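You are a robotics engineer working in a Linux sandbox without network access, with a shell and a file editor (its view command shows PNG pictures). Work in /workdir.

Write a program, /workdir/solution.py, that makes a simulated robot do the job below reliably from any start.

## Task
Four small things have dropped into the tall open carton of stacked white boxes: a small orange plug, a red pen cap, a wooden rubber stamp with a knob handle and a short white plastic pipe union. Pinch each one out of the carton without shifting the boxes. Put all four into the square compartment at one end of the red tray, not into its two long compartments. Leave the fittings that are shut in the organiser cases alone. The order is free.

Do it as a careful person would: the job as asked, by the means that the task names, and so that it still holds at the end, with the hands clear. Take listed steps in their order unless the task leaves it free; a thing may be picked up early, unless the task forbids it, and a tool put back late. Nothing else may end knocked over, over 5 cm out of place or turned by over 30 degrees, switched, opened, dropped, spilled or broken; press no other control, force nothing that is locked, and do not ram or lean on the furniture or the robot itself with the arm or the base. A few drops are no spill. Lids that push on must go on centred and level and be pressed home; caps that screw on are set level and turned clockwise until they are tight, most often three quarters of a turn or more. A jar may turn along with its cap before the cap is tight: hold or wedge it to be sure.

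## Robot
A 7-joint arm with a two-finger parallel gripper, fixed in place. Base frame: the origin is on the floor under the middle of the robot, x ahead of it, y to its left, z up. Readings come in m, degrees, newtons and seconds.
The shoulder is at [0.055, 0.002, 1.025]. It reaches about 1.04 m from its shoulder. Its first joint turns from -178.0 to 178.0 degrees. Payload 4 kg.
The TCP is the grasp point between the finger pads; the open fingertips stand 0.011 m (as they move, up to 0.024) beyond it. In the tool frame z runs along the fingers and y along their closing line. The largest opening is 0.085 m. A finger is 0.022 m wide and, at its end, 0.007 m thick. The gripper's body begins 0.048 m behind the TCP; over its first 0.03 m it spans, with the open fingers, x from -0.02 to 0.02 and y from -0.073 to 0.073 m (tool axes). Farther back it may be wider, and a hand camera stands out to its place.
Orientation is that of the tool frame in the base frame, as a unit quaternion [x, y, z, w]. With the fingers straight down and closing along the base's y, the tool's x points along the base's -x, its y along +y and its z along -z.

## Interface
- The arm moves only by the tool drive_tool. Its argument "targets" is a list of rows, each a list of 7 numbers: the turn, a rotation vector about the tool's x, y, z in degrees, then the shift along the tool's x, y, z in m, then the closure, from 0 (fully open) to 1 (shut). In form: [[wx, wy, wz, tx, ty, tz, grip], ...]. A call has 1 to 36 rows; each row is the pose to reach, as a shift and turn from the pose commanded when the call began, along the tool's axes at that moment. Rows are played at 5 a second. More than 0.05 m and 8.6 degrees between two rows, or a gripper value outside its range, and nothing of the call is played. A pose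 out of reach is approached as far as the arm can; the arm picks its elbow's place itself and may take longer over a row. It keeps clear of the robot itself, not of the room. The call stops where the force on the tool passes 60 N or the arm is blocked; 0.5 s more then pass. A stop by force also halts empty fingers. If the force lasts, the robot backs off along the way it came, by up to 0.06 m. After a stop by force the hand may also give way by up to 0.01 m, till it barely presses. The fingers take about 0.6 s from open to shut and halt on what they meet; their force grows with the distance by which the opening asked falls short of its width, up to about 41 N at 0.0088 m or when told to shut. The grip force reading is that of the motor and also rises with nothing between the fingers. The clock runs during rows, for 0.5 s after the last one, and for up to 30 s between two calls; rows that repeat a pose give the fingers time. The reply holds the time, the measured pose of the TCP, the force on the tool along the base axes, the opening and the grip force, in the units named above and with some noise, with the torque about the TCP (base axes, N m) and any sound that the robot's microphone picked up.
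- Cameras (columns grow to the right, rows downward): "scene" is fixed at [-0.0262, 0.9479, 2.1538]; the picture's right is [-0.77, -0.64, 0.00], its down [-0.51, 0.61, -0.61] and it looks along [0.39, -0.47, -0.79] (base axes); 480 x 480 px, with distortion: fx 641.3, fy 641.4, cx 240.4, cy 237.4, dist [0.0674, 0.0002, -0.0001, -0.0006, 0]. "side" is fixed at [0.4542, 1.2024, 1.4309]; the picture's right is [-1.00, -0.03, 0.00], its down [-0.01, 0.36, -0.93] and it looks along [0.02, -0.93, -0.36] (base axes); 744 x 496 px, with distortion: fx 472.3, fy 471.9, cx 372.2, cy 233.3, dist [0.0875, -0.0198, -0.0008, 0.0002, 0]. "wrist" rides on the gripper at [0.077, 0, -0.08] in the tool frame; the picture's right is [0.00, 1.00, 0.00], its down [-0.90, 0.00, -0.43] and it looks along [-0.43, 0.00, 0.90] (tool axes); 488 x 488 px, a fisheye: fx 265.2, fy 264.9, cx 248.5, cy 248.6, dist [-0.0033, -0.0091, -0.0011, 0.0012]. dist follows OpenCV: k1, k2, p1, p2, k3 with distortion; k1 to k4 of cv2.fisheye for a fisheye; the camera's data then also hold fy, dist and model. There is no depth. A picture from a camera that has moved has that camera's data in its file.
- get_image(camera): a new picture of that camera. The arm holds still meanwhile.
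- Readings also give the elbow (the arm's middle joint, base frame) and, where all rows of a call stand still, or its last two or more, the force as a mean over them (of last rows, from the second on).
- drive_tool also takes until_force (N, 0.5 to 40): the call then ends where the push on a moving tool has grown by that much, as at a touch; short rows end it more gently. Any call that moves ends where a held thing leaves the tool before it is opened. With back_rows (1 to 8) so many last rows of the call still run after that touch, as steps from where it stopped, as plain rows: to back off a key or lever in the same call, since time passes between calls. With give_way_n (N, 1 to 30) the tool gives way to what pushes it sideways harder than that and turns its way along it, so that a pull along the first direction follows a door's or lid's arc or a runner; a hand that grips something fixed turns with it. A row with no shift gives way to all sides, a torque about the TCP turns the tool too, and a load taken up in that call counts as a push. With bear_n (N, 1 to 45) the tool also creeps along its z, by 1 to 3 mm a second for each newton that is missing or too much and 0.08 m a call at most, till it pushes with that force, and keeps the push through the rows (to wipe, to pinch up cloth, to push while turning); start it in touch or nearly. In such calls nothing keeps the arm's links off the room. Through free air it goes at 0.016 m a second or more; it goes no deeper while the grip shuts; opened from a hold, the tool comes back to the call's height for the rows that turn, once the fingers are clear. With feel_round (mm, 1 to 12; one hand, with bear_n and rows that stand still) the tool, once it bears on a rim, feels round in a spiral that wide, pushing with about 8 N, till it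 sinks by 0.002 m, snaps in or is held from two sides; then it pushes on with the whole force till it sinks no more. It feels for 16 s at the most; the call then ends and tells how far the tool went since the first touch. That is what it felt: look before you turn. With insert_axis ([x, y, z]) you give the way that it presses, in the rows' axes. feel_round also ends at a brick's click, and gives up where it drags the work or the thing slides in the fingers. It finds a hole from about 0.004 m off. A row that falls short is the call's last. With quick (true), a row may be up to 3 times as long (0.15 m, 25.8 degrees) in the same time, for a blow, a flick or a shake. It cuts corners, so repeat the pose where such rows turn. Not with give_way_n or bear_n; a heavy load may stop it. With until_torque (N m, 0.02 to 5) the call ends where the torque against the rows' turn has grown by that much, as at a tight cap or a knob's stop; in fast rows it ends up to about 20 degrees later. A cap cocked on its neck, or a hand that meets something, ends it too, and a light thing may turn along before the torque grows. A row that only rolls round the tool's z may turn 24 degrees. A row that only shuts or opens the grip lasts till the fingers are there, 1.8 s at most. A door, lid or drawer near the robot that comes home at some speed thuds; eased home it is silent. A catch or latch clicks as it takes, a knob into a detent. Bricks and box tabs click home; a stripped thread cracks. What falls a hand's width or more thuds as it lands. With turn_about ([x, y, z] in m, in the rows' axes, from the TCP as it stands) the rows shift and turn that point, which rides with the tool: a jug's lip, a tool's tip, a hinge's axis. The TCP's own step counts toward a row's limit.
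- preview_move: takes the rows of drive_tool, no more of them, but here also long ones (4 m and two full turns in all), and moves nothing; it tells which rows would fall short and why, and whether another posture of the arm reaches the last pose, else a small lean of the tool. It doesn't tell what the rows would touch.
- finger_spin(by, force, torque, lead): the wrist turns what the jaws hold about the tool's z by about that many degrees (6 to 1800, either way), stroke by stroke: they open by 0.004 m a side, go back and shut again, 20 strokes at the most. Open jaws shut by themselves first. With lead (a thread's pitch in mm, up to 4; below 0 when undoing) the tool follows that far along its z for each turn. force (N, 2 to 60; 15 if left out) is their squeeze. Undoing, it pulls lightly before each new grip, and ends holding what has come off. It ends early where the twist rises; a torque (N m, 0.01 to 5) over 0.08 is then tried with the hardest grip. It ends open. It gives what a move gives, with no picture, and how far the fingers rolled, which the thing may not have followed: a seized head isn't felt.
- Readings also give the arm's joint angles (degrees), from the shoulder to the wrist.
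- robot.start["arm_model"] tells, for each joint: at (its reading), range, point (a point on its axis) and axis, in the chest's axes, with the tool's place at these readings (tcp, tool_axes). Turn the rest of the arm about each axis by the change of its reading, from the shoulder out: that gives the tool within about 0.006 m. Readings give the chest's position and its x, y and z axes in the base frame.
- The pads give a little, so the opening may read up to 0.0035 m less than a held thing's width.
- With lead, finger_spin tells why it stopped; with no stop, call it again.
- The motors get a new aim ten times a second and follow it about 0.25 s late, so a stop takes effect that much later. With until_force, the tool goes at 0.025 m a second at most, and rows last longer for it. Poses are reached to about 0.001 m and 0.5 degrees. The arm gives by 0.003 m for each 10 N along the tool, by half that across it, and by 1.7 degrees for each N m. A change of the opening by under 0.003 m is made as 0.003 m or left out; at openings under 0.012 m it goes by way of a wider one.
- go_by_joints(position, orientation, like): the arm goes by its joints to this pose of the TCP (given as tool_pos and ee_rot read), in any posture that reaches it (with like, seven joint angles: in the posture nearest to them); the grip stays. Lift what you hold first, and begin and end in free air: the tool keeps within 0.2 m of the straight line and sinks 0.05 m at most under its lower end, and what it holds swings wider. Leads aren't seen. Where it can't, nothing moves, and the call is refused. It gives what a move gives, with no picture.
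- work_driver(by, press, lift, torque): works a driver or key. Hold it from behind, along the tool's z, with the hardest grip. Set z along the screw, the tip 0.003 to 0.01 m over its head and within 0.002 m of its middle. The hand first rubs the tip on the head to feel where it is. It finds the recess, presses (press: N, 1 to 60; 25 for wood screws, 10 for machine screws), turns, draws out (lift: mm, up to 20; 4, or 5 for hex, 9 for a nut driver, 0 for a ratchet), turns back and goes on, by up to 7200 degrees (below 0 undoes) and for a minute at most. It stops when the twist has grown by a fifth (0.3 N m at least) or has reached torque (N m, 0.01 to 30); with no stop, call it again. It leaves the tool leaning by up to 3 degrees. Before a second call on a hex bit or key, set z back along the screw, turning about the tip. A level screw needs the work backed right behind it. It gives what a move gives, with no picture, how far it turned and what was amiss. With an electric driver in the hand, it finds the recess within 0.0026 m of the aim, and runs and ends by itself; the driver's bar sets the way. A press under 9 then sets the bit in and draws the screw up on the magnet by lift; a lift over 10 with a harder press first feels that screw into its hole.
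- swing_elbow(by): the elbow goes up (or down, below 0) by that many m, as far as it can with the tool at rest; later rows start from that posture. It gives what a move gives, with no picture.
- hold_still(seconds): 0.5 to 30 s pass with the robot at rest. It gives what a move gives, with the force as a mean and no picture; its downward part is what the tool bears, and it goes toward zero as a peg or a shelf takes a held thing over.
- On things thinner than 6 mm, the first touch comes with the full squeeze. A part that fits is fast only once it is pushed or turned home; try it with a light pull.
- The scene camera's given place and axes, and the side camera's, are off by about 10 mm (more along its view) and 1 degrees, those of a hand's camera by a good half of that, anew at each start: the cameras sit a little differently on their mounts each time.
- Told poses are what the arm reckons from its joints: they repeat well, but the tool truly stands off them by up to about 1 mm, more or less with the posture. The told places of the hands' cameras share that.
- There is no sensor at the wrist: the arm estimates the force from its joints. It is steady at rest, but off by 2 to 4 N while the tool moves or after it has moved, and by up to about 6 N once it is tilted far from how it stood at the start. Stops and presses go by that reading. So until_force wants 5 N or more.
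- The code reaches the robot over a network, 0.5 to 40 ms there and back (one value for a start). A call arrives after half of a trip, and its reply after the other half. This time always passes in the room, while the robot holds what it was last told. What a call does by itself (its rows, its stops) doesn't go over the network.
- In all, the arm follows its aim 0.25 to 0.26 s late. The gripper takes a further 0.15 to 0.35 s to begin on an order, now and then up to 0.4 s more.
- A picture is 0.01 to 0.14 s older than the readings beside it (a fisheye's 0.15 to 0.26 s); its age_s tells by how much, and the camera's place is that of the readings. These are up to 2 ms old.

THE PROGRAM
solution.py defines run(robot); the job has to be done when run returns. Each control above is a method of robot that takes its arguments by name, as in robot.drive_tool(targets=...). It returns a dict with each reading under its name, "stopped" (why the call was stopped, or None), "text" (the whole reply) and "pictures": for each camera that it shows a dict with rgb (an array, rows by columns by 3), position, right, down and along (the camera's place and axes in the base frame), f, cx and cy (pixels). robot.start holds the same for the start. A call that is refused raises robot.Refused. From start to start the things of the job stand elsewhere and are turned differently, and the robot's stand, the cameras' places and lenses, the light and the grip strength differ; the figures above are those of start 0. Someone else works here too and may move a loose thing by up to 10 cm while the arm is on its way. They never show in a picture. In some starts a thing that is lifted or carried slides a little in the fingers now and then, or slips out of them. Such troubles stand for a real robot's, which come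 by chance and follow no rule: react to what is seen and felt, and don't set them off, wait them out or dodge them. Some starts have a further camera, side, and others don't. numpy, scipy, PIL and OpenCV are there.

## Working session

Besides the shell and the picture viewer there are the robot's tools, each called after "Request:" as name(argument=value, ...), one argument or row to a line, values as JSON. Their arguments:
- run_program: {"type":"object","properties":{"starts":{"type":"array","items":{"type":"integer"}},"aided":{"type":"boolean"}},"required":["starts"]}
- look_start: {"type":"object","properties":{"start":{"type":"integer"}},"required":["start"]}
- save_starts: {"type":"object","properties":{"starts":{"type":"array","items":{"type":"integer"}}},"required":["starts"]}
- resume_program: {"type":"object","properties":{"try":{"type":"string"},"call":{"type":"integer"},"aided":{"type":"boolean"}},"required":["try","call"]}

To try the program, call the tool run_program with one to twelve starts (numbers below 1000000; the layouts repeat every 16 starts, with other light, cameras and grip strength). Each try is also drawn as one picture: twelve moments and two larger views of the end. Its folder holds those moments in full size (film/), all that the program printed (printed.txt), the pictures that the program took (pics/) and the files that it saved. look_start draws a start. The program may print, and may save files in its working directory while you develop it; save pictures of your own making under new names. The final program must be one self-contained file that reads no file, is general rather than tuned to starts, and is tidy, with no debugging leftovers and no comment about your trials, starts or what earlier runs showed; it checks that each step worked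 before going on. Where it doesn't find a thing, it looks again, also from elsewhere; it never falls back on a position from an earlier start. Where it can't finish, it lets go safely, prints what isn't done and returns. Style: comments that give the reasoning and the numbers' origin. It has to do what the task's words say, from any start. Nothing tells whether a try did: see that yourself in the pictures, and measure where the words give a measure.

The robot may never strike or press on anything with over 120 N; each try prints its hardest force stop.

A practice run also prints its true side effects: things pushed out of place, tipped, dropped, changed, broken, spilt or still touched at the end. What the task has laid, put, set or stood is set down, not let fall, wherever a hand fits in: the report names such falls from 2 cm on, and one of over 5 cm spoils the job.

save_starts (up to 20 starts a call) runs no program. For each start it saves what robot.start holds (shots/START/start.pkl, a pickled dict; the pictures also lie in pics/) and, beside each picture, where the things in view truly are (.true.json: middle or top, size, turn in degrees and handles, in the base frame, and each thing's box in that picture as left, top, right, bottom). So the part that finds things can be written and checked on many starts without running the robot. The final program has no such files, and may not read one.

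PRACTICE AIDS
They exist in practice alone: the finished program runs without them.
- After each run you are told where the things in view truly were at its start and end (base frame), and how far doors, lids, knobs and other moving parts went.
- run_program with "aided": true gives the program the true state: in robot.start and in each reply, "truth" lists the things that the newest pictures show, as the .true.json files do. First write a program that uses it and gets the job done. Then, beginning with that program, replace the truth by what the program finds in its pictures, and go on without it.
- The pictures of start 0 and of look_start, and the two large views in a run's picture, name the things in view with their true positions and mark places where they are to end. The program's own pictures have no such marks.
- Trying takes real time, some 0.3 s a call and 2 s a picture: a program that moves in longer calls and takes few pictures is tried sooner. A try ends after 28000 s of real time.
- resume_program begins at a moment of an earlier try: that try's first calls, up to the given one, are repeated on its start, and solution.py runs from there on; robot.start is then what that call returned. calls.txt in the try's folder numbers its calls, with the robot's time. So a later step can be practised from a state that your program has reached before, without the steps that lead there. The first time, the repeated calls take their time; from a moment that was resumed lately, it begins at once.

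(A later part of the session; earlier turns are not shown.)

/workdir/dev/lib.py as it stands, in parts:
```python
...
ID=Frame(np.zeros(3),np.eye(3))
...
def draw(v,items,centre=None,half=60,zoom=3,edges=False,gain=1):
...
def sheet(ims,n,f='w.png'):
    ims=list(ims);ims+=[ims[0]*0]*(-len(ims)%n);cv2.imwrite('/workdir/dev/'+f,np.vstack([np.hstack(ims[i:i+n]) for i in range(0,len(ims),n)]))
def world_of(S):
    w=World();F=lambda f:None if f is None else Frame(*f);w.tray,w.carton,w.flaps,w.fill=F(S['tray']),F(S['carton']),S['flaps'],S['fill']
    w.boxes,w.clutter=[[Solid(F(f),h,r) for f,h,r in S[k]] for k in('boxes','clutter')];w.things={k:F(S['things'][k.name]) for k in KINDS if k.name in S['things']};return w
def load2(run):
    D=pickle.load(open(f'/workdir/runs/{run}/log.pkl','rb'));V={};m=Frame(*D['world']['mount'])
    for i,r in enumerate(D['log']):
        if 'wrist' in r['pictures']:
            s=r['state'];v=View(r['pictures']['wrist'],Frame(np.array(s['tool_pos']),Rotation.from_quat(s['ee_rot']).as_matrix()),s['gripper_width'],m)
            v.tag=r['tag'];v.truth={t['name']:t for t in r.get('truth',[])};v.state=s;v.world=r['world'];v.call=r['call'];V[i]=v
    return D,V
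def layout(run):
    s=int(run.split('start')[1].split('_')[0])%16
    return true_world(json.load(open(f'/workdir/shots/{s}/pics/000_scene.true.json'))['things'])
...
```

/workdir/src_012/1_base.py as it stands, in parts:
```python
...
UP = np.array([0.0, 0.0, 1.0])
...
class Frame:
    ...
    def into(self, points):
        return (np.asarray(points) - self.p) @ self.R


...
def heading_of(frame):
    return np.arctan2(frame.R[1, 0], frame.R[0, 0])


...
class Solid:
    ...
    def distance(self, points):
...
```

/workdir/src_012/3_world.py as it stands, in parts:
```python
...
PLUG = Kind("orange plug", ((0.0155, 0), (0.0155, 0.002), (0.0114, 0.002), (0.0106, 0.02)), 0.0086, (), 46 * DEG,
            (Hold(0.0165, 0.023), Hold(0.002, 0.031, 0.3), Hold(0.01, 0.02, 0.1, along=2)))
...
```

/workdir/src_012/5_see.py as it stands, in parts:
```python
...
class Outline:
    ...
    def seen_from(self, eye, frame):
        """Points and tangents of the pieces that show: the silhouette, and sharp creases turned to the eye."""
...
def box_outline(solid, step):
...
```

```bash
cd /workdir; cat src/6_find.py
```

```text
# -------------------------------------------------------------------------------------------- finding the models

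def largest_red_patch(rgb):
    """Its middle pixel and its area."""
    hsv = to_hsv(rgb)
    _, _, stats, middles = cv2.connectedComponentsWithStats((coloured(hsv, RED) & (hsv[..., 2] > 25)).astype(np.uint8))
    areas = np.append(0, stats[1:, cv2.CC_STAT_AREA])
    return middles[areas.argmax()], areas.max()


class LevelEdges:
    """Votes of several views for level edges in the room. Only at an edge's true height do they fall together.

    A vote is a complex number with twice the edge's bearing as its angle, so that chance crossings cancel.
    """

    def __init__(self, views, blur, colour=None):
        self.views, self.fields, self.sightings = views, [], []
        for view in views:
            places, normals, strengths = view.edges
            keep = view.free
            if colour:
                keep = keep * cv2.dilate(coloured(view.hsv, colour).astype(np.uint8), np.ones((5, 5)))
            kept = keep[view.cells(places)] > 0
            places, normals, strengths, rays = places[kept], normals[kept], strengths[kept], view.rays(places[kept])
            plane = np.cross(rays, view.rays(places + normals[:, ::-1] * [1, -1]))
            bearings = np.arctan2(plane[:, 0], -plane[:, 1])
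            # The field has twice the picture's size, is scaled so that a clean edge peaks at 1, and is kept in bytes.
            field = np.zeros((*np.multiply(keep.shape, 2), 2), np.float32)
            np.add.at(field, tuple((2 * places + 1).astype(int).T[::-1]), strengths[:, None] * bearing(2 * bearings))
            field = cv2.GaussianBlur(field, (0, 0), 2 * blur) * np.float32(10 * blur)
            field /= np.maximum(np.linalg.norm(field, axis=2, keepdims=True), 1)
            free = cv2.resize(127 * view.free, None, fx=2, fy=2)
            self.fields.append(np.dstack([(128.5 + 127 * field).astype(np.uint8), free]))
            self.sightings.append((rays, bearings))

    def points(self, frame, half, heights, step):
        """Give each edge pixel over a rectangle the one height at which the views agree best on a piece through it.

        Returns rows of x, y, z and bearing in the level frame, the mean vote, and the view's number.
        """
        rows = []
        for number, (view, (rays, bearings)) in enumerate(zip(self.views, self.sightings)):
            rays = rays @ frame.R
            slopes = rays[:, :2] / np.minimum(rays[:, 2:], -0.05)
            eye, numbers = frame.into(view.frame.p), np.full(len(rays), number)
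            rows.append(np.c_[eye[:2] - eye[2] * slopes, slopes, bearings - heading_of(frame), numbers])
        rows = np.vstack(rows).astype(np.float32)
        rows = rows[np.any([(np.abs(rows[:, :2] + z * rows[:, 2:4]) < half).all(1) for z in heights[::8]], 0)]
        along, turned = bearing(rows[:, 4]), np.exp(-2j * rows[:, 4])
        shape, best, best_z = tuple(int(2 * h / step) for h in half[::-1]), np.zeros(len(rows)), np.zeros(len(rows))
        for z in heights:
            votes = np.pad(self.at(frame @ level_frame([-half[0], -half[1], z]), shape, step), 1)
            cells = (rows[:, :2] + np.float32(z) * rows[:, 2:4] + np.float32(half)) / np.float32(step) + 1.5
            piece = cells + np.float32([-6, -3, 0, 3, 6])[:, None, None] * along
            piece = np.clip(piece, 0, shape[::-1]).astype(np.int32)
            vote = (votes[piece[..., 1], piece[..., 0]].mean(0) * turned).real
            best_z[vote > best], best = z, np.maximum(best, vote)
        return np.c_[rows[:, :2] + best_z[:, None] * rows[:, 2:4], best_z, rows[:, 4], best, rows[:, 5]]

    def at(self, origin, shape, step):
        """The mean vote on a grid (rows along y, columns along x) that begins at a level frame's origin."""
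        # Every fourth point is projected; in between, the projection is as good as straight.
        rows, columns = (np.arange(0, n + 3, 4) * step for n in shape)
        coarse = origin.out(grid(rows, columns, [0])[:, [1, 0, 2]]).reshape(len(rows), len(columns), 3)
        total, nothing = np.zeros((*shape, 3), np.int16), (128, 128, 0)
        for view, field in zip(self.views, self.fields):
            pixels = cv2.warpAffine(2 * view.project(coarse) + 0.5, np.eye(2, 3) * 4, shape[::-1])
            total += cv2.remap(field, pixels, None, cv2.INTER_LINEAR, borderValue=nothing)
        total = (total - len(self.views) * np.float32(nothing)) / np.float32(127)
        # One view more than there are keeps a place that few views show from looking sure.
        votes = (total[..., 0] + 1j * total[..., 1]) / (np.maximum(total[..., 2], min(3, len(self.views))) + 1)
        return votes * np.complex64(complex(*origin.R[0, :2]) ** 2)


def find_rectangles(edges, half, middles, reach):
    """Level rectangles of a known size within reach of any of the middles, best first; steps of 4 mm and 2 degrees."""
    step, rim = 0.004, rim_outline(half, 0.002)
    size = fft.next_fast_len(int(2 * (reach + np.hypot(*half)) / step))
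    corners = [level_frame(middle - np.array([size, size, 0]) * step / 2) for middle in middles]
    votes = fft.fft2([edges.at(corner, (size, size), step) for corner in corners])
    best, best_yaw = np.zeros((2, *votes.shape), np.float32)
    for yaw in np.arange(0, np.pi, 2 * DEG):
        (x, y, _), tangents = np.round(rim.points @ yawed(yaw).T / step).astype(int).T, rim.tangents @ yawed(yaw).T
        stencil = np.zeros((size, size), np.complex64)
        np.add.at(stencil, (y, x), (tangents[:, 0] + 1j * tangents[:, 1]) ** 2 / len(x))
        scores = fft.ifft2(fft.fft2(stencil).conj() * votes).real
        best_yaw[scores > best], best = yaw, np.maximum(best, scores)
    best *= np.hypot(*np.indices((size, size)) - size / 2) * step < reach
    peaks = np.argwhere((best == ndimage.maximum_filter(best, (1, 7, 7))) & (best > 0.7 * best.max()))
    return [corners[n] @ level_frame([column * step, row * step, 0], best_yaw[n, row, column])
            for n, row, column in sorted(peaks, key=lambda peak: -best[tuple(peak)])]


def level_edge(start, end, step):
    """An edge that shows from anywhere above it."""
    return straight_edge(start, end, [UP, -UP], step)


def rim_outline(half, step):
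    corners = np.array([[1, 1, 0], [-1, 1, 0], [-1, -1, 0], [1, -1, 0]]) * [*half, 0]
    return joined([level_edge(a, b, step) for a, b in zip(corners, np.roll(corners, 1, 0))])


# Each divider's top shows as two edges, 6 mm apart.
DIVIDER_OUTLINE = joined(
    [level_edge([DIVIDER_X + s, -TRAY_HALF[1], DIVIDER_TOP], [DIVIDER_X + s, DIVIDER_END, DIVIDER_TOP], 0.004)
     for s in (-0.0035, 0.0027)]
    + [level_edge([-TRAY_HALF[0], y, DIVIDER_TOP], [DIVIDER_X, y, DIVIDER_TOP], 0.008) for y in (-0.0045, 0.002)])
TRAY_RIM, CARTON_RIM = (0.183, 0.073), (0.1355, 0.215)
# The share of an outline that has to lie on edges. Other straight edges can stand in for one side of a rectangle at
# most. Less is asked of the carton, whose rim is a soft fold with cardboard on both sides of it.
TRAY_SURE, CARTON_SURE = 0.3, 0.2
TRAY_OUTLINE, CARTON_OUTLINE = rim_outline(TRAY_RIM, 0.004) + DIVIDER_OUTLINE, rim_outline(CARTON_RIM, 0.004)


def best_fit(outline, frames, views, solids, freedom):
    """Refine each of the frames; returns the one that then agrees best, and how well."""
    frames = [refine(outline, frame, views, solids, freedom) for frame in frames]
    return max(((frame, agreement(outline, frame, views, solids)[0]) for frame in frames),
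               key=lambda item: item[1], default=(None, 0))


def find_tray(views, heights):
    """The rim is sought along the line of sight to the largest red patch; the dividers tell its ends apart."""
    view, (pixel, _) = max(((view, largest_red_patch(view.rgb)) for view in views), key=lambda item: item[1][1])
    ray = np.minimum(view.rays(pixel), [1, 1, -0.3])
    middles = view.frame.p + np.outer((heights - view.frame.p[2]) / ray[2], ray)
    rims = find_rectangles(LevelEdges(views, 1.6, RED), TRAY_RIM, middles, 0.15)[:3]
    tray, fit = best_fit(TRAY_OUTLINE, [rim @ level_frame([0, 0, 0], yaw) for rim in rims for yaw in (0, np.pi)],
                         views, [], UPRIGHT if len(heights) > 1 else ON_FLOOR)
    if fit < TRAY_SURE:
        raise Trouble("the tray isn't in view")
    return tray


def find_carton(views, tray, middle, reach):
    """It stands on the same bench as the tray, which gives the height of its rim."""
    middle = np.append(middle[:2], tray.p[2] + CARTON_HEIGHT - TRAY_HEIGHT)
    rims = find_rectangles(LevelEdges(views, 1.8, CARDBOARD), CARTON_RIM, [middle], reach)[:6]
    carton, fit = best_fit(CARTON_OUTLINE, rims, views, [], ON_FLOOR)
    if fit < CARTON_SURE:
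        raise Trouble("the carton isn't in view")
    return carton


def linked(features):
    """Lists of the rows that hang together by steps shorter than 1."""
    pairs = cKDTree(features).query_pairs(1, output_type="ndarray")
    links = coo_matrix((np.ones(len(pairs)), pairs.T), shape=(len(features),) * 2)
    count, labels = connected_components(links, directed=False)
    return np.split(np.argsort(labels), np.cumsum(np.bincount(labels, minlength=count))[:-1])


def sure_points(rows, step):
    """The edge points with a fair vote and with like ones close round them."""
    rows = rows[rows[:, 4] > 0.3]
    features = np.c_[rows[:, :3] / (2 * step), bearing(2 * rows[:, 3]) / 0.4]
    return rows[cKDTree(features).query_ball_point(features, 1, return_length=True) >= 7]


def block_under(rows, floor, inset=0.0):
    """The block that reaches from a floor up to some edge points, squared to their bearings."""
    frame = level_frame([0, 0, 0], np.angle(np.exp(4j * rows[:, 3]).sum()) / 4)
    low, high = np.percentile(frame.into(rows[:, :3]), [1, 99], axis=0)
    return block([*low[:2], floor], [*high[:2], np.median(rows[:, 2])]).within(frame).shrunk(inset)


def blocks_under(rows, everything, eyes, floor, step):
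    """Blocks under the straight runs of edge points; runs that meet squarely at one height are one box's top."""
    runs = []
    for group in linked(np.c_[rows[:, :2] / (4 * step), rows[:, 2] / (2 * step), bearing(2 * rows[:, 3]) / 0.4]):
        run = rows[group]
        if len(run) < 20 or (np.bincount(run[:, 5].astype(int)) >= 4).sum() < 3:
            continue
        spread, axes = np.linalg.eigh(np.cov(run[:, :2].T))
        run[:, 3] = np.arctan2(axes[1, 1], axes[0, 1])
        if np.ptp(run[:, :2] @ axes[:, 1]) < 14 * step or spread[0] > (1.5 * step) ** 2:
            continue
        # Now and then unrelated edges fall together in mid-air; other edges are then seen right through the block.
        curtain, through = block_under(run, floor, 3 * step), 0
        for number, eye in enumerate(eyes):
            points = everything[everything[:, 5] == number, :3]
            through += curtain.hides(eye, points - 8 * step * unit(points - eye)).sum()
        if through < 0.5 * len(run):
            runs.append(run)
    rows = np.vstack([run[::3] for run in runs] + [np.zeros((0, 6))])
    tops = linked(np.c_[rows[:, :2] / (15 * step), rows[:, 2] / (3 * step), bearing(4 * rows[:, 3]) / 0.25])
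    return [block_under(rows[group], floor) for group in tops if len(group)]


def carton_edges(views, carton):
    """Level edges from 9 cm under the rim to 10 cm over it, in the carton's frame."""
    return sure_points(LevelEdges(views, 0.7).points(carton, np.add(CARTON_HALF, 0.004), np.arange(-0.09, 0.1, 0.0015),
                                                     0.001), 0.001)


def find_fill(rows):
    """The packed boxes' seams, and the line where they meet the walls, make the lowest level that is rich in edges."""
    levels = np.arange(-0.09, 0, 0.0005)
    counts = (np.abs(rows[:, 2] - levels[:, None]) < 0.002).sum(1)
    if counts.max() < 100:
        raise Trouble("the boxes in the carton aren't to be seen")
    first = levels[np.argmax(counts > 0.5 * counts.max())]
    return rows[np.abs(rows[:, 2] - first - 0.001) < 0.004, 2].mean()


def find_boxes(rows, views, world):
    carton, things = world.carton, world.thing_solids()
    floor = world.fill - carton.p[2]
    tops = ((rows[:, 2] > floor + 0.012) & (distance_to(things, carton.out(rows[:, :3]), 0.01) > 0.005)
            & ((np.abs(rows[:, :2]) < np.subtract(CARTON_HALF, 0.012)).all(1)))
    blocks = blocks_under(rows[tops], rows, [carton.into(view.frame.p) for view in views], floor, 0.001)
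    return [solid.within(carton) for solid in blocks]


def find_flaps(views, carton):
    """Each flap is taken to stand out as far as the pictures allow: till its end would cover what isn't cardboard."""
    body = block([*np.negative(CARTON_HALF), -CARTON_HEIGHT], [*CARTON_HALF, 0]).shrunk(0.003).within(carton)
    angles, found = np.arange(0, 91, 2) * DEG, []
    for hinge, half in map(flap_hinge, range(4)):
        flaps = carton @ hinge @ Frame(np.zeros(3), turn(np.outer(angles, [0, -1, 0])))
        end = grid([0], np.linspace(-0.8, 0.8, 9) * half, [-0.9 * FLAP_LENGTH, -0.95 * FLAP_LENGTH])
        ends = flaps.out(end).reshape(-1, 3)
        seen = np.array([view.sees(ends, [body]) for view in views])
        other = seen & ~np.array([view.shows(ends, CARDBOARD) for view in views])
        share = other.sum(0).reshape(len(angles), -1).sum(1) / (seen.sum(0).reshape(len(angles), -1).sum(1) + 10)
        found.append(angles[np.argmax(np.append(np.minimum(share[1:], share[:-1]) > 0.06, True))])
    return found


def propose(kind, rest, spots, views, solids):
    """Score a resting pose on each of the spots of a floor, in all its turns; returns the best few."""
    outline, middles = thing_outline(kind), spots + rest.out([[0, 0, kind.height / 2]])
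    seen = np.array([view.sees(middles, solids) for view in views])
    alike = seen & [view.shows(middles, COLOURS[kind]) for view in views]
    likely = np.flatnonzero(alike.any(0) & (alike.sum(0) >= 0.6 * seen.sum(0)))
    standing = abs(rest.R[2, 2]) > 0.98
    span = (180 if kind.base else 1) if standing else (180 if kind is UNION else 360)
    turns = Frame(np.zeros(3), yawed(np.arange(0, span, 12) * DEG)) @ rest
    scores = np.zeros((len(spots), len(turns.R)))
    # Within a tile of 4 cm the same pieces of the outline show. The five views that show most of it are enough.
    tiles = np.unique(spots[likely] // 0.04, axis=0, return_inverse=True)[1]
    for tile in np.unique(tiles):
        members = likely[tiles == tile]
        centre, chosen = spots[members].mean(0), np.argsort(-seen[:, members].sum(1), kind="stable")[:5]
        for number in chosen[seen[np.ix_(chosen, members)].any(1)]:
            view = views[number]
            scale = max(1.2, 0.002 * view.focal[0] / np.linalg.norm(view.frame.p - centre))
            for index in range(len(turns.R)):
                points, tangents = outline.seen_from(view.frame.p - centre, turns[index])
                points, tangents = points[::len(points) // 40 + 1], tangents[::len(points) // 40 + 1]
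                _, fit, chance = view.match(view.project(spots[members, None] + points),
                                            view.across(centre + points, tangents), scale)
                scores[members, index] += (fit - chance).mean(1) * seen[number, members]
        scores[members] /= seen[np.ix_(chosen, members)].sum(0)[:, None] + 1
    # Of a lying thing, the ends are easily mixed up, so one spot may come again with another turn.
    found, axes = [], turns.R[..., 2]
    while len(found) < (4 if standing else 10) and scores.max(initial=0) > 0.03:
        spot, index = np.unravel_index(scores.argmax(), scores.shape)
        found.append(level_frame(spots[spot]) @ turns[index])
        scores[np.ix_(np.linalg.norm(spots - spots[spot], axis=1) < 0.012, axes @ axes[index] > np.cos(50 * DEG))] = 0
    return found


# The share of a thing's outline that has to lie on edges, beyond chance. It can't be set much higher, as creases and
# edges between like colours (the white union before white boxes) make up half of an outline and hardly show.
SURE = 0.3


def judge(kind, frame, views, solids):
    """How well a thing's edges and colour fit at a place. Its core has to show, and mustn't lie inside anything."""
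    core = frame.out((kind.points[::5] - [0, 0, kind.height / 2]) * 0.6 + [0, 0, kind.height / 2])
    if distance_to(solids, core, 0.001).min() < -0.002:
        return 0.0
    seen = np.array([view.sees(core, solids) for view in views])
    alike = seen & [view.shows(core, COLOURS[kind]) for view in views]
    return (agreement(thing_outline(kind), frame, views, solids)[0] * min(1, seen.mean(1).max() / 0.3)
            * min(1, (alike.sum() + 1) / (0.6 * seen.sum() + 1)))


def well_in_view(kind, frame, views, solids):
    """Whether half of a thing's outline would show in one of the views."""
    outline = thing_outline(kind)
    return any(len(showing(outline, frame, view, solids)[0]) > 0.5 * len(outline.seen_from(view.frame.p, frame)[0])
               for view in views)


def settle(kind, frame, views, solids):
    """Refine a thing's place. Only a tour of the carton tells its height better than its floor does, as a rule."""
    outline, freedom = thing_outline(kind), ON_FLOOR if len(views) < 6 else UPRIGHT

    def better(old, start, freedom, scales, by):
        new = refine(outline, start, views, solids, freedom, scales)
        return max(old, (new, judge(kind, new, views, solids)), key=lambda item: item[1] + by * (item is old))

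    best = better((frame, -1), frame, freedom, (5, 3, 2, 1.4, 1), 0)
    if 0.18 < best[1] < 0.45:
        # A thin wall has two edges, and the fit may have taken the one for the other.
        for aside in 0.0025 * bearing(np.arange(4) * np.pi / 2):
            best = better(best, Frame(best[0].p + [*aside, 0], best[0].R), freedom, (1.4, 1), 0.01)
    # What fits poorly may rest on something else, or lean on it.
    for freedom, by in ((UPRIGHT, 0.04), (FREE, 0.06)):
        if 0.12 < best[1] < 0.4 and len(views) >= 3:
            best = better(best, best[0], freedom, (5, 4, 3, 2, 1.4, 1), by)
    return best


def find_thing(kind, spots, views, solids):
    """A thing's best place on one of the spots, and its fit. It is sought lying only if it doesn't clearly stand."""
    best = None, 0
    for rest in kind.rests:
        for frame in propose(kind, rest, spots, views, solids):
            if best[1] < 0.45:
                best = max(best, settle(kind, frame, views, solids), key=lambda item: item[1])
        if best[1] > 0.42:
            break
    return best


def find_clutter(points, world, shoulder):
    """A block under each measured point round the tray and the carton that is higher than the bench.

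    Smooth and clear surfaces give no points, so each one stands for a hand's length of ground beside and behind it.
    A point with no two others near it is more likely a false match.
    """
    gap, beyond = distance_to(world.floors() + world.fixtures(), points, 0.04), world.beyond(points)[0]
    off_robot = np.linalg.norm(points[:, :2] - shoulder[:2], axis=1) > 0.2
    points = points[(gap > 0.03) & (beyond > 0.02) & (beyond < 0.18) & off_robot]
    points = points[np.argsort(-points[:, 2])]
    points = points[np.unique(points[:, :2] // 0.03, axis=0, return_index=True)[1]]
    points = points[(np.linalg.norm(points[:, None, :2] - points[:, :2], axis=2) < 0.16).sum(1) > 2]
    return [block([-min(0.02, far - 0.015), -0.16, world.bench], [0.25, 0.16, z]).within(level_frame([x, y, 0], out))
            for (x, y, z), far, out in zip(points, *world.beyond(points))]
```

```bash
cd /workdir/dev; cat caselib.py c38.py lg.sh w2.py lib.py tail.py; cat ../runs/013_start95/printed.txt | head -60
```

```text
from lib import *
def case(run,call):
    """Planner with the world as of the first picture after / last before a call, and the new clutter"""
    D=pickle.load(open(f'../runs/{run}/log.pkl','rb'))
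    after=[r for r in D['log'] if r['call']>call];before=[r for r in D['log'] if r['call']<=call]
    w=world_of((after[0] if after else D)['world']);f=f'cache/P_{run}.npy'
    class R:start=D['start']
    arm=Arm(R);arm.state=before[-1]['state']
    if os.path.exists(f):w.clutter=[];w.clutter=find_clutter(np.load(f),w,arm.shoulder)
    return Planner(arm,w)
from caselib import *
D=pickle.load(open('../runs/010_start38/log.pkl','rb'));pl=case('010_start38',D['log'][30]['call']-1);w=pl.world;tw=layout('start38')
f=w.things[PLUG];c=tw.carton;print('plug',c.into(f.p),'shoulder',c.into(pl.arm.shoulder),[ (k.name,c.into(x.p).round(3)) for k,x in w.things.items()])
for name,B in(('model',w.boxes),('true',tw.boxes)):
    print(name,[(round(b.distance(f.p+.01*UP)*1000),round(b.frame.p[2]+b.half[2],3)) for b in B if b.distance(f.p+.01*UP)<.07])
_,V=load2('010_start38');ims=[]
for i in(26,27,28,29):
    v=V[i];ims.append(draw(v,[(box_outline(b,.003).seen_from(v.frame.p,ID)[0],(0,255,0)) for b in w.boxes if b.distance(f.p)<.07],f.p,half=75,zoom=2.5))
sheet(ims,4)
for name,B,T in(('true boxes',tw.boxes,w.things),('no other things',w.boxes,{PLUG:f})):
    w.boxes,w.things=B,T
    print(name,[[(round(g.room*1000,1),round(np.linalg.norm(pl.arm.lean_and_twist(g.tool)[0])/DEG)) for g in itertools.islice(pl.grasps(PLUG,l),2)] for l in(False,True)])
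#!/bin/sh
# compact log: lg.sh RUN FROM TO
awk -v a=$2 -v b=$3 '/^[0-9]/{n=$1} n>=a&&n<=b' /workdir/runs/$1/log.txt | grep -v -E 'settle.* fit (-|0\.[01]|0\.2[0-4])|tour go|picture [0-9]+ .*tour' | sed -E 's/drive_tool //; s/ +/ /g; s/; the commanded.*//; s/ [0-9.]+s$//' | cut -c1-${4:-170}
from caselib import *
run,call,k=sys.argv[1],int(sys.argv[2]),KINDS[int(sys.argv[3])]
pl=case(run,call);w,arm=pl.world,pl.arm;solids=w.obstacles()+w.floors()
print('thing C',w.carton.into(k.middle(w.things[k])),'T',w.tray.into(k.middle(w.things[k])),np.degrees(w.flaps))
for loose in(False,True):
  seen=set()
  for g in itertools.islice(pl.grasps(k,loose),60):
    l,t=arm.lean_and_twist(g.tool);key=(round(np.linalg.norm(l)/DEG/8),round(np.arctan2(l[1],l[0])/DEG/20),round(t/DEG/30))
    if key in seen:continue
    seen.add(key);hand=hand_points(g.opening);hover=pl.way_out(g.tool,g.away)[-1];t0=time.time()
    try:r=[len(x) for x in pl.route(arm.tool,hover,hand,solids)]
    except NoWay:r=None
    print(loose,'lean',round(np.linalg.norm(l)/DEG),round(wrap(np.arctan2(l[1],l[0])-arm.azimuth(g.tool.p))/DEG),'tw',round((t-arm.azimuth(g.tool.p))/DEG),'room %.1f merit %.1f'%(g.room*1000,g.merit),'hover room %.1f'%(pl.room_along(stacked([hover]),hand,solids,.025)*1000),'q',(arm.posture(hover)[0]/DEG).round(),r,'%.1fs'%(time.time()-t0))
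    if len(seen)>3:break
import sys,pickle,json,time,glob,os
os.environ['OMP_NUM_THREADS']=os.environ['OPENBLAS_NUM_THREADS']='1'
for _f in sorted(glob.glob('/workdir/src/[1-9]*.py'))+['/workdir/dev/truthworld.py']: exec(compile(open(_f).read(),_f,'exec'))
np.set_printoptions(precision=4,suppress=True,linewidth=200)
ID=Frame(np.zeros(3),np.eye(3))
def load(run,tags=None,cal=True):
    D=pickle.load(open(f'/workdir/runs/{run}/log.pkl','rb'));V=[]
    for r in D['log']:
        if 'wrist' in r['pictures'] and (tags is None or r['tag'].split()[0] in tags):
            s=r['state'];v=View(r['pictures']['wrist'],Frame(np.array(s['tool_pos']),Rotation.from_quat(s['ee_rot']).as_matrix()),s['gripper_width'],ID)
            v.tag=r['tag'];v.truth={t['name']:t for t in r.get('truth',[])};v.state=s;V.append(v)
    if cal:
        f=f'/workdir/dev/cache/{run}.npy'
        if not os.path.exists(f):
            m,_=calibrate([v for v in V if v.tag.split()[0] in('sweep','carton','tray','hover','over','left','end','lifted','survey')]);np.save(f,np.c_[m.p,m.R])
        a=np.load(f);D['mount']=Frame(a[:,0],a[:,1:])
        for v in V:v.remount(D['mount'])
    return D,V
def draw(v,items,centre=None,half=60,zoom=3,edges=False,gain=1):
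    im=np.clip(v.rgb[...,::-1]*float(gain),0,255).astype(np.uint8);c=np.array([244,244]) if centre is None else v.project(centre)
    o=np.clip(c-half,0,488-2*half).astype(int);im=cv2.resize(im[o[1]:o[1]+2*half,o[0]:o[0]+2*half],None,fx=zoom,fy=zoom,interpolation=cv2.INTER_CUBIC)
    P=lambda u:((u-o+.5)*zoom-.5).round().astype(int)
    if edges:
        for u in P(v.edges[0]):
            if 0<=u[0]<im.shape[1] and 0<=u[1]<im.shape[0]: im[u[1],u[0]]=(255,255,0)
    for pts,col in items:
        for u in P(v.project(pts)):cv2.circle(im,(int(u[0]),int(u[1])),1,col,-1)
    return im
def sheet(ims,n,f='w.png'):
    ims=list(ims);ims+=[ims[0]*0]*(-len(ims)%n);cv2.imwrite('/workdir/dev/'+f,np.vstack([np.hstack(ims[i:i+n]) for i in range(0,len(ims),n)]))
def world_of(S):
    w=World();F=lambda f:None if f is None else Frame(*f);w.tray,w.carton,w.flaps,w.fill=F(S['tray']),F(S['carton']),S['flaps'],S['fill']
    w.boxes,w.clutter=[[Solid(F(f),h,r) for f,h,r in S[k]] for k in('boxes','clutter')];w.things={k:F(S['things'][k.name]) for k in KINDS if k.name in S['things']};return w
def load2(run):
    D=pickle.load(open(f'/workdir/runs/{run}/log.pkl','rb'));V={};m=Frame(*D['world']['mount'])
    for i,r in enumerate(D['log']):
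        if 'wrist' in r['pictures']:
            s=r['state'];v=View(r['pictures']['wrist'],Frame(np.array(s['tool_pos']),Rotation.from_quat(s['ee_rot']).as_matrix()),s['gripper_width'],m)
            v.tag=r['tag'];v.truth={t['name']:t for t in r.get('truth',[])};v.state=s;v.world=r['world'];v.call=r['call'];V[i]=v
    return D,V
def layout(run):
    s=int(run.split('start')[1].split('_')[0])%16
    return true_world(json.load(open(f'/workdir/shots/{s}/pics/000_scene.true.json'))['things'])
def plan_map(w,tw,scale=700):
    im=np.zeros((int(.95*scale),int(.65*scale),3),np.uint8);c=tw.carton;P=lambda q:np.c_[(.4+q[:,0])*scale,(.3-q[:,1])*scale].astype(np.int32)
    for b in tw.boxes:
        for p in P(c.into(b.frame.out(rim_outline(b.half[:2],.005).points))):im[p[1],p[0]]=255
    for b in sorted(w.obstacles(),key=lambda b:b.frame.p[2]+b.half[2]):
        q=c.into(b.frame.out(grid([-1,1],[-1,1],[-1,1])*b.half));cv2.polylines(im,[cv2.convexHull(P(q))],True,[int(x) for x in cv2.applyColorMap(np.uint8([[np.clip((q[:,2].max()+.27)/.36*255,0,255)]]),cv2.COLORMAP_TURBO)[0,0]],1)
    return im


import pickle, time, sys, traceback
_run = run
class Rec:
    def __init__(s,robot):
        s.r=robot;s.start=robot.start;s.Refused=robot.Refused;s.log=[];s.state=robot.start;s.f=open('log.txt','w');s.n=0;s.job=None;s.t0=time.time()
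    def say(s,*a): print(*a,file=s.f,flush=True)
    def __getattr__(s,n):
        def call(**k):
            r=getattr(s.r,n)(**k);s.n+=1;tag=[f.name for f in traceback.extract_stack()[:-1] if hasattr(Job,f.name) and f.name not in('work','look','travel','transfer','crossed','go_off')]
            if n=='get_image':
                s.log.append(dict(r,tag=' '.join(tag),call=s.n,world=snap(s.job),state={a:b for a,b in s.state.items() if a not in('pictures','truth')}));s.say(s.n,'picture',len(s.log)-1,*tag)
            else:
                s.state=r;s.say(s.n,*tag,n,len(k.get('targets',[])),k.get('until_force',''),'t',r['time_s'],r['tool_pos'],'F',r['wrist_force'],'w',r['gripper_width'],r['grip_force'],'q',np.round(r['joint angles']).astype(int).tolist(),r['stopped'] or '',*[l for l in r['text'].split('\n') if ':' not in l[:16] or 'sound' in l][1:2])
            return r
        return call
def snap(j):
    w=j.world;F=lambda f:None if f is None else (f.p,f.R)
    return dict(mount=F(j.mount),tray=F(w.tray),carton=F(w.carton),flaps=list(w.flaps),fill=w.fill,boxes=[(F(b.frame),b.half,b.round) for b in w.boxes],clutter=[(F(b.frame),b.half,b.round) for b in w.clutter],things={k.name:F(f) for k,f in w.things.items()},load=j.load and (j.load.kind.name,F(j.load.held),j.load.width))
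def run(robot):
    np.set_printoptions(precision=4,suppress=True,linewidth=200)
    rec=Rec(robot);G=globals();init=Job.__init__
    def _init(s,r): init(s,r);rec.job=s
    Job.__init__=_init
    def trace(owner,name,show):
        f=owner[name] if isinstance(owner,dict) else getattr(owner,name)
        def g(*a,**k):
            t=time.time();r=f(*a,**k);rec.say('     ',name,show(a,r),'%.1fs'%(time.time()-t));return r
        owner.__setitem__(name,g) if isinstance(owner,dict) else setattr(owner,name,g)
    trace(G,'settle',lambda a,r:f'{a[0].name} {len(a[2])}v {a[0].middle(r[0])} up {r[0].R[2,2]:.2f} moved {np.linalg.norm(a[0].middle(r[0])-a[0].middle(a[1]))*1000:.1f} fit {r[1]:.2f}')
    trace(G,'find_thing',lambda a,r:f'{a[0].name} {r[1]:.2f}')
    trace(G,'best_fit',lambda a,r:f'{r[0] and r[0].p} {r[1]:.2f}')
    trace(G,'calibrate',lambda a,r:f'{r[0].p} {len(r[1])}')
    trace(G,'find_clutter',lambda a,r:len(r));trace(G,'find_boxes',lambda a,r:len(r));trace(G,'find_flaps',lambda a,r:np.degrees(r));trace(G,'find_fill',lambda a,r:r)
    L=lambda p,m:'lean %d twist %d room %.1f'%(round(np.linalg.norm(p.arm.lean_and_twist(m.tool)[0])/DEG),round(wrap(p.arm.lean_and_twist(m.tool)[1]-p.arm.azimuth(m.tool.p))/DEG),float(m.room)*1000)
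    trace(Planner,'pick',lambda a,r:a[1].name+' '+L(a[0],r[0])+f' w {r[0].load.width} span {r[0].span} away {r[0].away}')
    sd=Planner.set_down
    def _sd(s,*a):
        r=sd(s,*a)
        if sys._getframe(1).f_code.co_name!='pick':rec.say('      set_down',L(s,r),r.tool.p,'merit %.1f up %.2f'%(r.merit,(r.tool@a[0].held).R[2,2]))
        return r
    Planner.set_down=_sd
    G['print']=lambda *a,**k:(__import__('builtins').print(*a,**k),None if k else rec.say('##',*a))
    try: _run(rec)
    finally:
        pickle.dump(dict(log=rec.log,start=robot.start,world=snap(rec.job)),open('log.pkl','wb'));rec.say('real',round(time.time()-rec.t0),'cpu',round(time.process_time()),'MB',__import__('resource').getrusage(0).ru_maxrss//1024)
no clear grasp for the orange plug; looking again
no clear grasp for the orange plug; looking again
no clear grasp for the orange plug; looking again
the red pen cap slipped; looking again
the hand was stopped on its way down to the red pen cap; looking again
the red pen cap slipped; looking again
the rubber stamp slipped; looking again
no clear grasp for the orange plug; looking again
no clear grasp for the orange plug; looking again
no clear grasp for the orange plug; looking again
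Not seen in the square compartment: orange plug
```

```bash
cd /workdir/dev; cat > c95.py <<'EOF'
from caselib import *
run=sys.argv[1]
D,V=load2(run);tw=layout(run);c=tw.carton
last=None
for i,v in V.items():
    t=v.world['things'].get(PLUG.name)
    if t is not None and (last is None or np.linalg.norm(t[0]-last)>.003):
        last=t[0];print(i,v.call,v.tag,t[0],c.into(t[0]))
print('shoulder',c.into(np.array([.055,0,1.025])))
print('true things',[(k.name,c.into(f.p).round(3)) for k,f in tw.things.items()])
for b in tw.boxes: print('true',c.into(b.frame.p).round(4),b.half.round(4),round(np.degrees(heading_of(b.frame)-heading_of(c)),1),'top',round(b.frame.p[2]+b.half[2],4),'dist',round(b.distance(last+.01*UP)*1000,1))
w=world_of(D['world'])
for b in w.boxes: print('model',c.into(b.frame.p).round(4),b.half.round(4),round(np.degrees(heading_of(b.frame)-heading_of(c)),1),'top',round(b.frame.p[2]+b.half[2],4),'dist',round(b.distance(last+.01*UP)*1000,1))
print(w.fill,tw.fill,c.into(w.carton.p))
EOF
python c95.py 013_start95; python c95.py 010_start38; cat truthworld.py; cat mv.py; ls ../runs/013_start95 ../runs/013_start95/film
```

```text
24 68 close_in [0.6373 0.4236 1.1501] [-0.0689 -0.1373 -0.0399]
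25 73 look_round tour [0.6793 0.3553 1.1515] [-0.0572 -0.058  -0.0385]
shoulder [ 0.6494 -0.1871 -0.165 ]
true things [('orange plug', array([-0.068, -0.138, -0.037])), ('red pen cap', array([ 0.034, -0.163, -0.037])), ('rubber stamp', array([ 0.096, -0.134, -0.037])), ('pipe union', array([-0.103, -0.079, -0.037]))]
true [ 0.0604  0.1468 -0.022 ] [0.035 0.065 0.018] 0.0 top 1.186 dist 162.4
true [ 0.0654  0.0097 -0.    ] [0.02  0.055 0.04 ] 11.0 top 1.23 dist 113.3
true [ 0.0411  0.1502 -0.006 ] [0.03  0.06  0.034] 87.0 top 1.218 dist 185.0
true [-0.0072  0.0134 -0.016 ] [0.025 0.1   0.024] 14.0 top 1.198 dist 40.8
true [ 0.0548 -0.0072 -0.016 ] [0.025 0.08  0.024] 9.0 top 1.198 dist 93.6
true [-0.0232  0.013   0.004 ] [0.026  0.0575 0.044 ] 18.0 top 1.238 dist 28.2
true [-0.091   0.1446  0.01  ] [0.03  0.045 0.05 ] -7.0 top 1.25 dist 154.6
model [-0.0248  0.0144  0.0034] [0.0275 0.058  0.042 ] 197.7 top 1.2354 dist 25.4
model [-0.006   0.0144 -0.0168] [0.0278 0.1005 0.0217] 193.1 top 1.1949 dist 38.5
model [-0.0207  0.0082 -0.0161] [0.0257 0.059  0.0225] 197.8 top 1.1964 dist 29.3
model [-0.0953  0.143   0.0072] [0.0258 0.043  0.0457] 171.2 top 1.2429 dist 155.7
model [-0.0968  0.0983  0.0034] [0.0172 0.0014 0.042 ] 174.0 top 1.2354 dist 154.7
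model [ 0.0676 -0.0873 -0.0198] [0.0201 0.0012 0.0187] 187.2 top 1.1889 dist 109.1
model [ 0.0065  0.0003 -0.0026] [0.0015 0.0146 0.036 ] 197.1 top 1.2234 dist 79.7
model [-0.1224  0.1813  0.0064] [0.0008 0.0047 0.045 ] 177.2 top 1.2414 dist 243.3
model [-0.0161  0.0754 -0.0138] [0.0001 0.0001 0.0247] 198.1 top 1.2009 dist 139.4
model [ 0.0081  0.0006 -0.0078] [0.0014 0.0206 0.0307] 198.6 top 1.2129 dist 80.4
model [-0.0731  0.1251 -0.0011] [0.0012 0.0074 0.0375] 173.1 top 1.2264 dist 176.3
model [-0.0073  0.0474 -0.0026] [0.0012 0.0154 0.036 ] 198.6 top 1.2234 dist 105.1
model [-0.0101  0.0559 -0.0101] [0.001  0.0104 0.0285] 198.5 top 1.2084 dist 114.9
model [ 0.0658  0.0097 -0.0011] [0.0208 0.0549 0.0375] 191.0 top 1.2264 dist 112.9
model [-0.0679  0.1546 -0.0213] [0.0015 0.0249 0.0172] 169.2 top 1.1859 dist 188.3
model [-0.0678  0.1552 -0.0018] [0.0013 0.0091 0.0367] 174.1 top 1.2249 dist 204.2
model [-0.0681  0.1458 -0.0063] [0.0001 0.0001 0.0322] 174.1 top 1.2159 dist 204.0
model [ 0.0786 -0.063  -0.0168] [0.0166 0.0209 0.0217] 190.6 top 1.1949 dist 116.3
model [ 0.0397  0.1504 -0.0056] [0.0614 0.0305 0.033 ] 176.8 top 1.2174 dist 184.5
model [ 0.0116  0.1221 -0.0086] [0.0164 0.0012 0.03  ] 179.0 top 1.2114 dist 186.6
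model [ 0.0577  0.0486 -0.0003] [0.0138 0.0019 0.0382] 173.3 top 1.2279 dist 146.6
model [ 0.0021  0.1585 -0.0071] [0.0015 0.0089 0.0315] 167.5 top 1.2144 dist 215.4
model [ 0.0503  0.128  -0.0213] [0.0513 0.0454 0.0172] 178.2 top 1.1859 dist 152.4
model [ 0.0771  0.1641 -0.0063] [0.0014 0.0062 0.0322] 205.8 top 1.2159 dist 255.1
1.1514736610748444 1.153 [-0.0001  0.0034 -0.0011]
24 68 close_in [0.6383 0.3547 1.1521] [-0.0705 -0.1375 -0.0379]
26 75 look_round tour [0.6631 0.2897 1.1532] [-0.0476 -0.0718 -0.0368]
shoulder [ 0.6044 -0.2408 -0.165 ]
true things [('orange plug', array([-0.068, -0.138, -0.037])), ('red pen cap', array([ 0.034, -0.163, -0.037])), ('rubber stamp', array([ 0.09 , -0.175, -0.037])), ('pipe union', array([-0.105, -0.027, -0.037]))]
true [ 0.0604  0.1468 -0.022 ] [0.035 0.065 0.018] 0.0 top 1.186 dist 170.1
true [ 0.0654  0.0097 -0.    ] [0.02  0.055 0.04 ] 11.0 top 1.23 dist 106.5
true [ 0.0411  0.1502 -0.006 ] [0.03  0.06  0.034] 87.0 top 1.218 dist 197.0
true [-0.0072  0.0134 -0.016 ] [0.025 0.1   0.024] 14.0 top 1.198 dist 34.8
true [ 0.0548 -0.0072 -0.016 ] [0.025 0.08  0.024] 9.0 top 1.198 dist 86.3
true [-0.0232  0.013   0.004 ] [0.026  0.0575 0.044 ] 18.0 top 1.238 dist 28.2
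true [-0.091   0.1446  0.01  ] [0.03  0.045 0.05 ] -7.0 top 1.25 dist 169.2
model [-0.1231  0.1703  0.0098] [0.0016 0.0121 0.0466] 174.7 top 1.2465 dist 241.8
model [-0.0959  0.1433  0.0091] [0.0263 0.043  0.0459] 171.2 top 1.245 dist 171.1
model [-0.1012  0.099   0.0046] [0.0119 0.0013 0.0414] 174.1 top 1.236 dist 173.4
model [-0.1082  0.0967  0.0031] [0.0052 0.0004 0.0399] 158.4 top 1.233 dist 175.4
model [ 0.0378  0.151  -0.0044] [0.0609 0.0307 0.0324] 176.9 top 1.218 dist 196.8
model [-0.0696  0.1458 -0.0179] [0.0014 0.0302 0.0189] 170.3 top 1.191 dist 189.4
model [-0.0253  0.0133  0.0053] [0.0269 0.0581 0.0421] 197.8 top 1.2375 dist 26.0
model [-0.0048  0.1403 -0.0029] [0.0072 0.0012 0.0339] 217.3 top 1.221 dist 210.2
model [-0.0334  0.1111 -0.0149] [0.0199 0.0009 0.0219] 193.5 top 1.197 dist 177.5
model [-0.0108  0.0557 -0.0007] [0.0005 0.0084 0.0361] 198.2 top 1.2255 dist 125.5
model [ 0.0753  0.1655 -0.0044] [0.001  0.007  0.0324] 207.0 top 1.218 dist 262.4
model [-0.0053  0.1023 -0.0142] [0.0015 0.0113 0.0226] 197.9 top 1.1985 dist 168.8
model [ 0.047   0.1456 -0.0194] [0.0539 0.0262 0.0174] 177.2 top 1.188 dist 197.9
model [ 0.0977  0.1264 -0.0059] [0.0001 0.0001 0.0309] 176.8 top 1.215 dist 245.6
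model [-0.0225  0.0113 -0.0134] [0.0255 0.0553 0.0234] 198.1 top 1.2 dist 29.0
model [0.0647 0.0111 0.0008] [0.0208 0.0544 0.0376] 190.9 top 1.2285 dist 105.3
model [ 0.0996  0.1495 -0.0059] [0.0005 0.0085 0.0309] 172.7 top 1.215 dist 257.9
model [0.006  0.0009 0.0008] [0.0013 0.0147 0.0376] 198.4 top 1.2285 dist 81.6
model [ 0.0068  0.0015 -0.0052] [0.0011 0.0217 0.0316] 198.6 top 1.2165 dist 79.9
model [0.0603 0.0488 0.0008] [0.0085 0.0018 0.0376] 179.9 top 1.2285 dist 154.9
model [ 0.0888 -0.0026 -0.0044] [0.0005 0.0047 0.0324] 191.1 top 1.218 dist 151.3
model [ 0.01    0.0409 -0.0142] [0.0018 0.0427 0.0226] 193.0 top 1.1985 dist 96.3
model [-0.0057 -0.0412  0.0008] [0.0103 0.0011 0.0376] 197.7 top 1.2285 dist 41.8
model [ 0.0024 -0.038  -0.0022] [0.007  0.001  0.0346] 199.7 top 1.2225 dist 53.3
model [ 0.0587  0.0992 -0.0209] [0.0357 0.0164 0.0159] 180.2 top 1.185 dist 169.9
model [ 0.0221 -0.0106 -0.0142] [0.0013 0.0061 0.0226] 185.4 top 1.1985 dist 88.2
model [ 0.0068 -0.0669 -0.0142] [0.0231 0.0192 0.0226] 194.1 top 1.1985 dist 30.9
model [ 0.0748 -0.0438 -0.0022] [0.0056 0.0012 0.0346] 189.7 top 1.2225 dist 119.9
model [ 0.0744 -0.0218 -0.0149] [0.0182 0.0211 0.0219] 189.9 top 1.197 dist 110.8
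model [ 0.0668 -0.0679 -0.0172] [0.0221 0.0196 0.0196] 188.5 top 1.1925 dist 91.6
model [ 0.0171  0.0522 -0.0202] [0.0005 0.0089 0.0166] 187.3 top 1.1865 dist 132.4
1.1531958253917147 1.153 [-0.0011  0.0029  0.0025]
TRUE={'pipe plug':PLUG,'marker cap':CAP,'rubber stamp':STAMP,'pipe union':UNION}
REFBOX=[(.073,.141,.07,.13,-5,1.186),(.066,.004,.04,.11,6,1.23),(.054,.146,.06,.12,82,1.218),(-.006,.014,.05,.2,9,1.198),(.054,-.012,.05,.16,4,1.198),(-.022,.015,.052,.115,13,1.238),(-.078,.152,.06,.09,-12,1.25)]
def true_frame(t):
    k=TRUE[t['name']]
    R=yawed(np.radians(t['yaw']))@turn([0,np.radians(t['tilt']),0])
    return Frame(np.array(t['centre'])-R[:,2]*k.height/2,R)
def true_world(truth):
    T={t['name']:t for t in truth};w=World()
    a=np.radians(T['pipe plug']['yaw']);Rc=yawed(a);C=np.array(T['pipe plug']['centre'])-Rc@[-.08,-.132,0];C[2]=1.19
    w.carton=level_frame(C,a-5*DEG);w.fill=1.153;w.flaps=list(np.radians([8,8,14,26.5]))
    for x,y,sx,sy,yw,top in REFBOX:
        w.boxes.append(block([-sx/2,-sy/2,1.15],[sx/2,sy/2,top]).within(level_frame([*(C+Rc@[x,y,0])[:2],0],a+yw*DEG)))
    t=T['parts tray'];w.tray=level_frame([*t['centre'][:2],.9695],np.radians(t['yaw']))
    for n,k in TRUE.items():w.things[k]=true_frame(T[n])
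    return w
from lib import *
RUNS=[r for r in sorted(os.listdir('../runs')) if r[:3] in('009','010')]
def survey(run):
    f=f'cache/{run}.w'
    if not os.path.exists(f):
        D=pickle.load(open(f'../runs/{run}/log.pkl','rb'))
        S=next(r['world'] for r in D['log'] if len(r['world']['things'])==4);st={k:v for k,v in D['start'].items() if k!='pictures'}
        pickle.dump((S,st),open(f,'wb'))
    return pickle.load(open(f,'rb'))
def moved(seed,reps,runs=RUNS,kinds=KINDS,gap=.009):
    for run in runs:
        S,st=survey(run)
        class R:start=st
        arm=Arm(R)
        for n,k in enumerate(KINDS):
            if k not in kinds:continue
            for rep in range(reps):
                rng=np.random.default_rng([seed,int(run.split('start')[1]),n,rep]);w=world_of(S);pl=Planner(arm,w)
                for j,o in enumerate(KINDS[:n]):w.things[o]=w.tray@level_frame([*[(.105,.005),(.155,.045),(.13,-.045)][j],TRAY_FLOOR])
                f0=w.things.pop(k)
                for _ in range(9999):
                    f=Frame(f0.p+[*rng.uniform(.03,.1)*bearing(rng.uniform(0,2*np.pi)),0],yawed(rng.uniform(-.4,.4))@f0.R)
                    if (np.abs(w.carton.into(f.p)[:2])<CARTON_HALF).all() and distance_to(w.obstacles(),f.out(k.points),.02).min()>gap:break
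                w.things[k]=f
                yield run,k,rep,pl
if __name__=='__main__':
    import collections
    res=collections.defaultdict(list);t0=time.time();bad=[]
    for run,k,rep,pl in moved(int(sys.argv[1]),int(sys.argv[2]),kinds=[KINDS[int(c)] for c in sys.argv[3]]):
        g=next(iter(pl.grasps(k)),None);r=''
        if g is None or g.room<.002:
            h=next(iter(pl.grasps(k,True)),None);r='L'
            g=h if h and (g is None or h.room>g.room) else g
        r='G' if g is None else r+f'{float(g.room)*1000:.0f}'
        res[k.name].append(r)
        if g is None or g.room<.002:bad.append((run,KINDS.index(k),rep,r))
    for k in res:print(k,*res[k])
    print(bad,time.time()-t0)
../runs/013_start95:
calls.txt
film
film.png
log.pkl
log.txt
pics
printed.txt
solution.py

../runs/013_start95/film:
00_0s.png
01_27s.png
02_48s.png
03_72s.png
04_98s.png
05_151s.png
06_184s.png
07_254s.png
08_345s.png
09_454s.png
10_548s.png
11_671s.png
```

```bash
cd /workdir/dev; cat > c95b.py <<'EOF'
from caselib import *
D,V=load2('013_start95');w=world_of(V[30].world);f=w.things[PLUG];ims=[]
for i in(25,26,27,28):
    v=V[i];ims.append(draw(v,[(box_outline(b,.003).seen_from(v.frame.p,ID)[0],(0,255,0)) for b in w.boxes if b.distance(f.p)<.07],f.p,half=110,zoom=2))
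sheet(ims,2)
EOF
python c95b.py; sh lg.sh 013_start95 60 95
```

```text
 calibrate [-0.0049 0.0033 -0.0041] 1067
 best_fit [0.4192 0.656 0.9668] 0.64
 best_fit [0.6753 0.2715 1.1873] 0.33
 find_flaps [22. 32. 10. 14.]
 find_fill -0.037433823529411714
 settle orange plug 12v [0.6373 0.4236 1.1601] up 1.00 moved 2.7 fit 0.59
 find_thing orange plug 0.59
 settle red pen cap 12v [0.5416 0.3773 1.1727] up 1.00 moved 2.3 fit 0.56
 find_thing red pen cap 0.56
 settle rubber stamp 12v [0.5128 0.314 1.1914] up 1.00 moved 2.8 fit 0.48
 find_thing rubber stamp 0.48
 settle pipe union 12v [0.7017 0.4004 1.1911] up 1.00 moved 1.6 fit 0.48
 find_thing pipe union 0.48
 find_boxes 24
 find_clutter 38
 pick orange plug lean 28 twist 0 room 9.0 w 0.023 span 0.023 away [0. 0. 0.0521]
66 close_in 5 t 133.7 [0.1575, 0.4383, 1.2964] F [-2.0, -1.1, -1.7] w 0.0396 0.0 q [89, -14, -2, 96, 27, 49, -22] 
67 close_in go cross 23 t 138.9 [0.6324, 0.4206, 1.2347] F [-1.6, -3.4, -2.2] w 0.0396 0.0 q [43, 42, 38, 19, -32, 91, 6] 
68 picture 24 close_in
 settle orange plug 1v [0.6793 0.3553 1.1615] up 1.00 moved 2.0 fit 0.55
 find_thing orange plug 0.55
 settle pipe union 1v [0.7019 0.3997 1.1911] up 1.00 moved 0.7 fit 0.53
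## no clear grasp for the orange plug; looking again
69 recover hold_still 0 t 142.3 [0.6325, 0.4205, 1.2348] F [-1.7, -3.4, -2.3] w 0.0396 0.0 q [43, 42, 38, 19, -32, 91, 6] 
72 look_round tour open_hand 5 t 147.8 [0.6463, 0.3549, 1.3304] F [-2.7, -0.9, -3.1] w 0.0852 0.0 q [42, 35, 43, 19, -32, 89, 6] 
 settle orange plug 4v [0.6792 0.3548 1.1615] up 1.00 moved 0.5 fit 0.56
 settle red pen cap 4v [0.5417 0.3778 1.1727] up 1.00 moved 0.5 fit 0.70
 settle rubber stamp 4v [0.5128 0.3142 1.1914] up 1.00 moved 0.2 fit 0.43
 settle pipe union 4v [0.702 0.4 1.1911] up 1.00 moved 0.5 fit 0.55
## no clear grasp for the orange plug; looking again
80 recover hold_still 0 t 162.7 [0.7108, 0.2268, 1.33] F [-1.3, -0.9, -2.7] w 0.0852 0.1 q [10, 38, 31, 18, -62, 93, 42] 
 settle orange plug 4v [0.679 0.3549 1.1615] up 1.00 moved 0.2 fit 0.57
 settle red pen cap 4v [0.5415 0.3779 1.1727] up 1.00 moved 0.2 fit 0.69
 settle rubber stamp 4v [0.5124 0.314 1.1914] up 1.00 moved 0.4 fit 0.42
 settle pipe union 4v [0.7018 0.4001 1.1911] up 1.00 moved 0.2 fit 0.54
## no clear grasp for the orange plug; looking again
90 recover hold_still 0 t 179.7 [0.5516, 0.259, 1.3286] F [-1.6, -1.9, -2.2] w 0.0852 0.0 q [65, 15, 51, 52, -11, 80, -28] 
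 pick red pen cap lean 13 twist 0 room 9.0 w 0.018 span 0.018 away [0. 0. 0.0419]
91 close_in 5 t 184.4 [0.5516, 0.2591, 1.3286] F [-1.6, -1.9, -2.2] w 0.034 0.0 q [65, 15, 51, 52, -11, 80, -28] 
92 close_in go cross 11 t 187.1 [0.5393, 0.3756, 1.2388] F [-0.5, -2.0, -1.9] w 0.034 0.1 q [44, 38, 34, 18, -27, 109, 6] 
93 picture 33 close_in
 settle orange plug 1v [0.6788 0.3554 1.1615] up 1.00 moved 0.5 fit 0.53
 settle red pen cap 1v [0.5419 0.378 1.1727] up 1.00 moved 0.4 fit 0.47
 settle pipe union 1v [0.7024 0.4002 1.1911] up 1.00 moved 0.6 fit 0.60
94 close_in 5 8 t 190.2 [0.5399, 0.3765, 1.1973] F [-2.3, -0.8, -2.9] w 0.034 0.2 q [46, 38, 34, 26, -25, 105, 7] 
95 picture 34 close_in
 settle orange plug 1v [0.6783 0.3552 1.1615] up 1.00 moved 0.7 fit 0.48
 settle red pen cap 1v [0.5422 0.3776 1.1727] up 1.00 moved 0.5 fit 0.52
```

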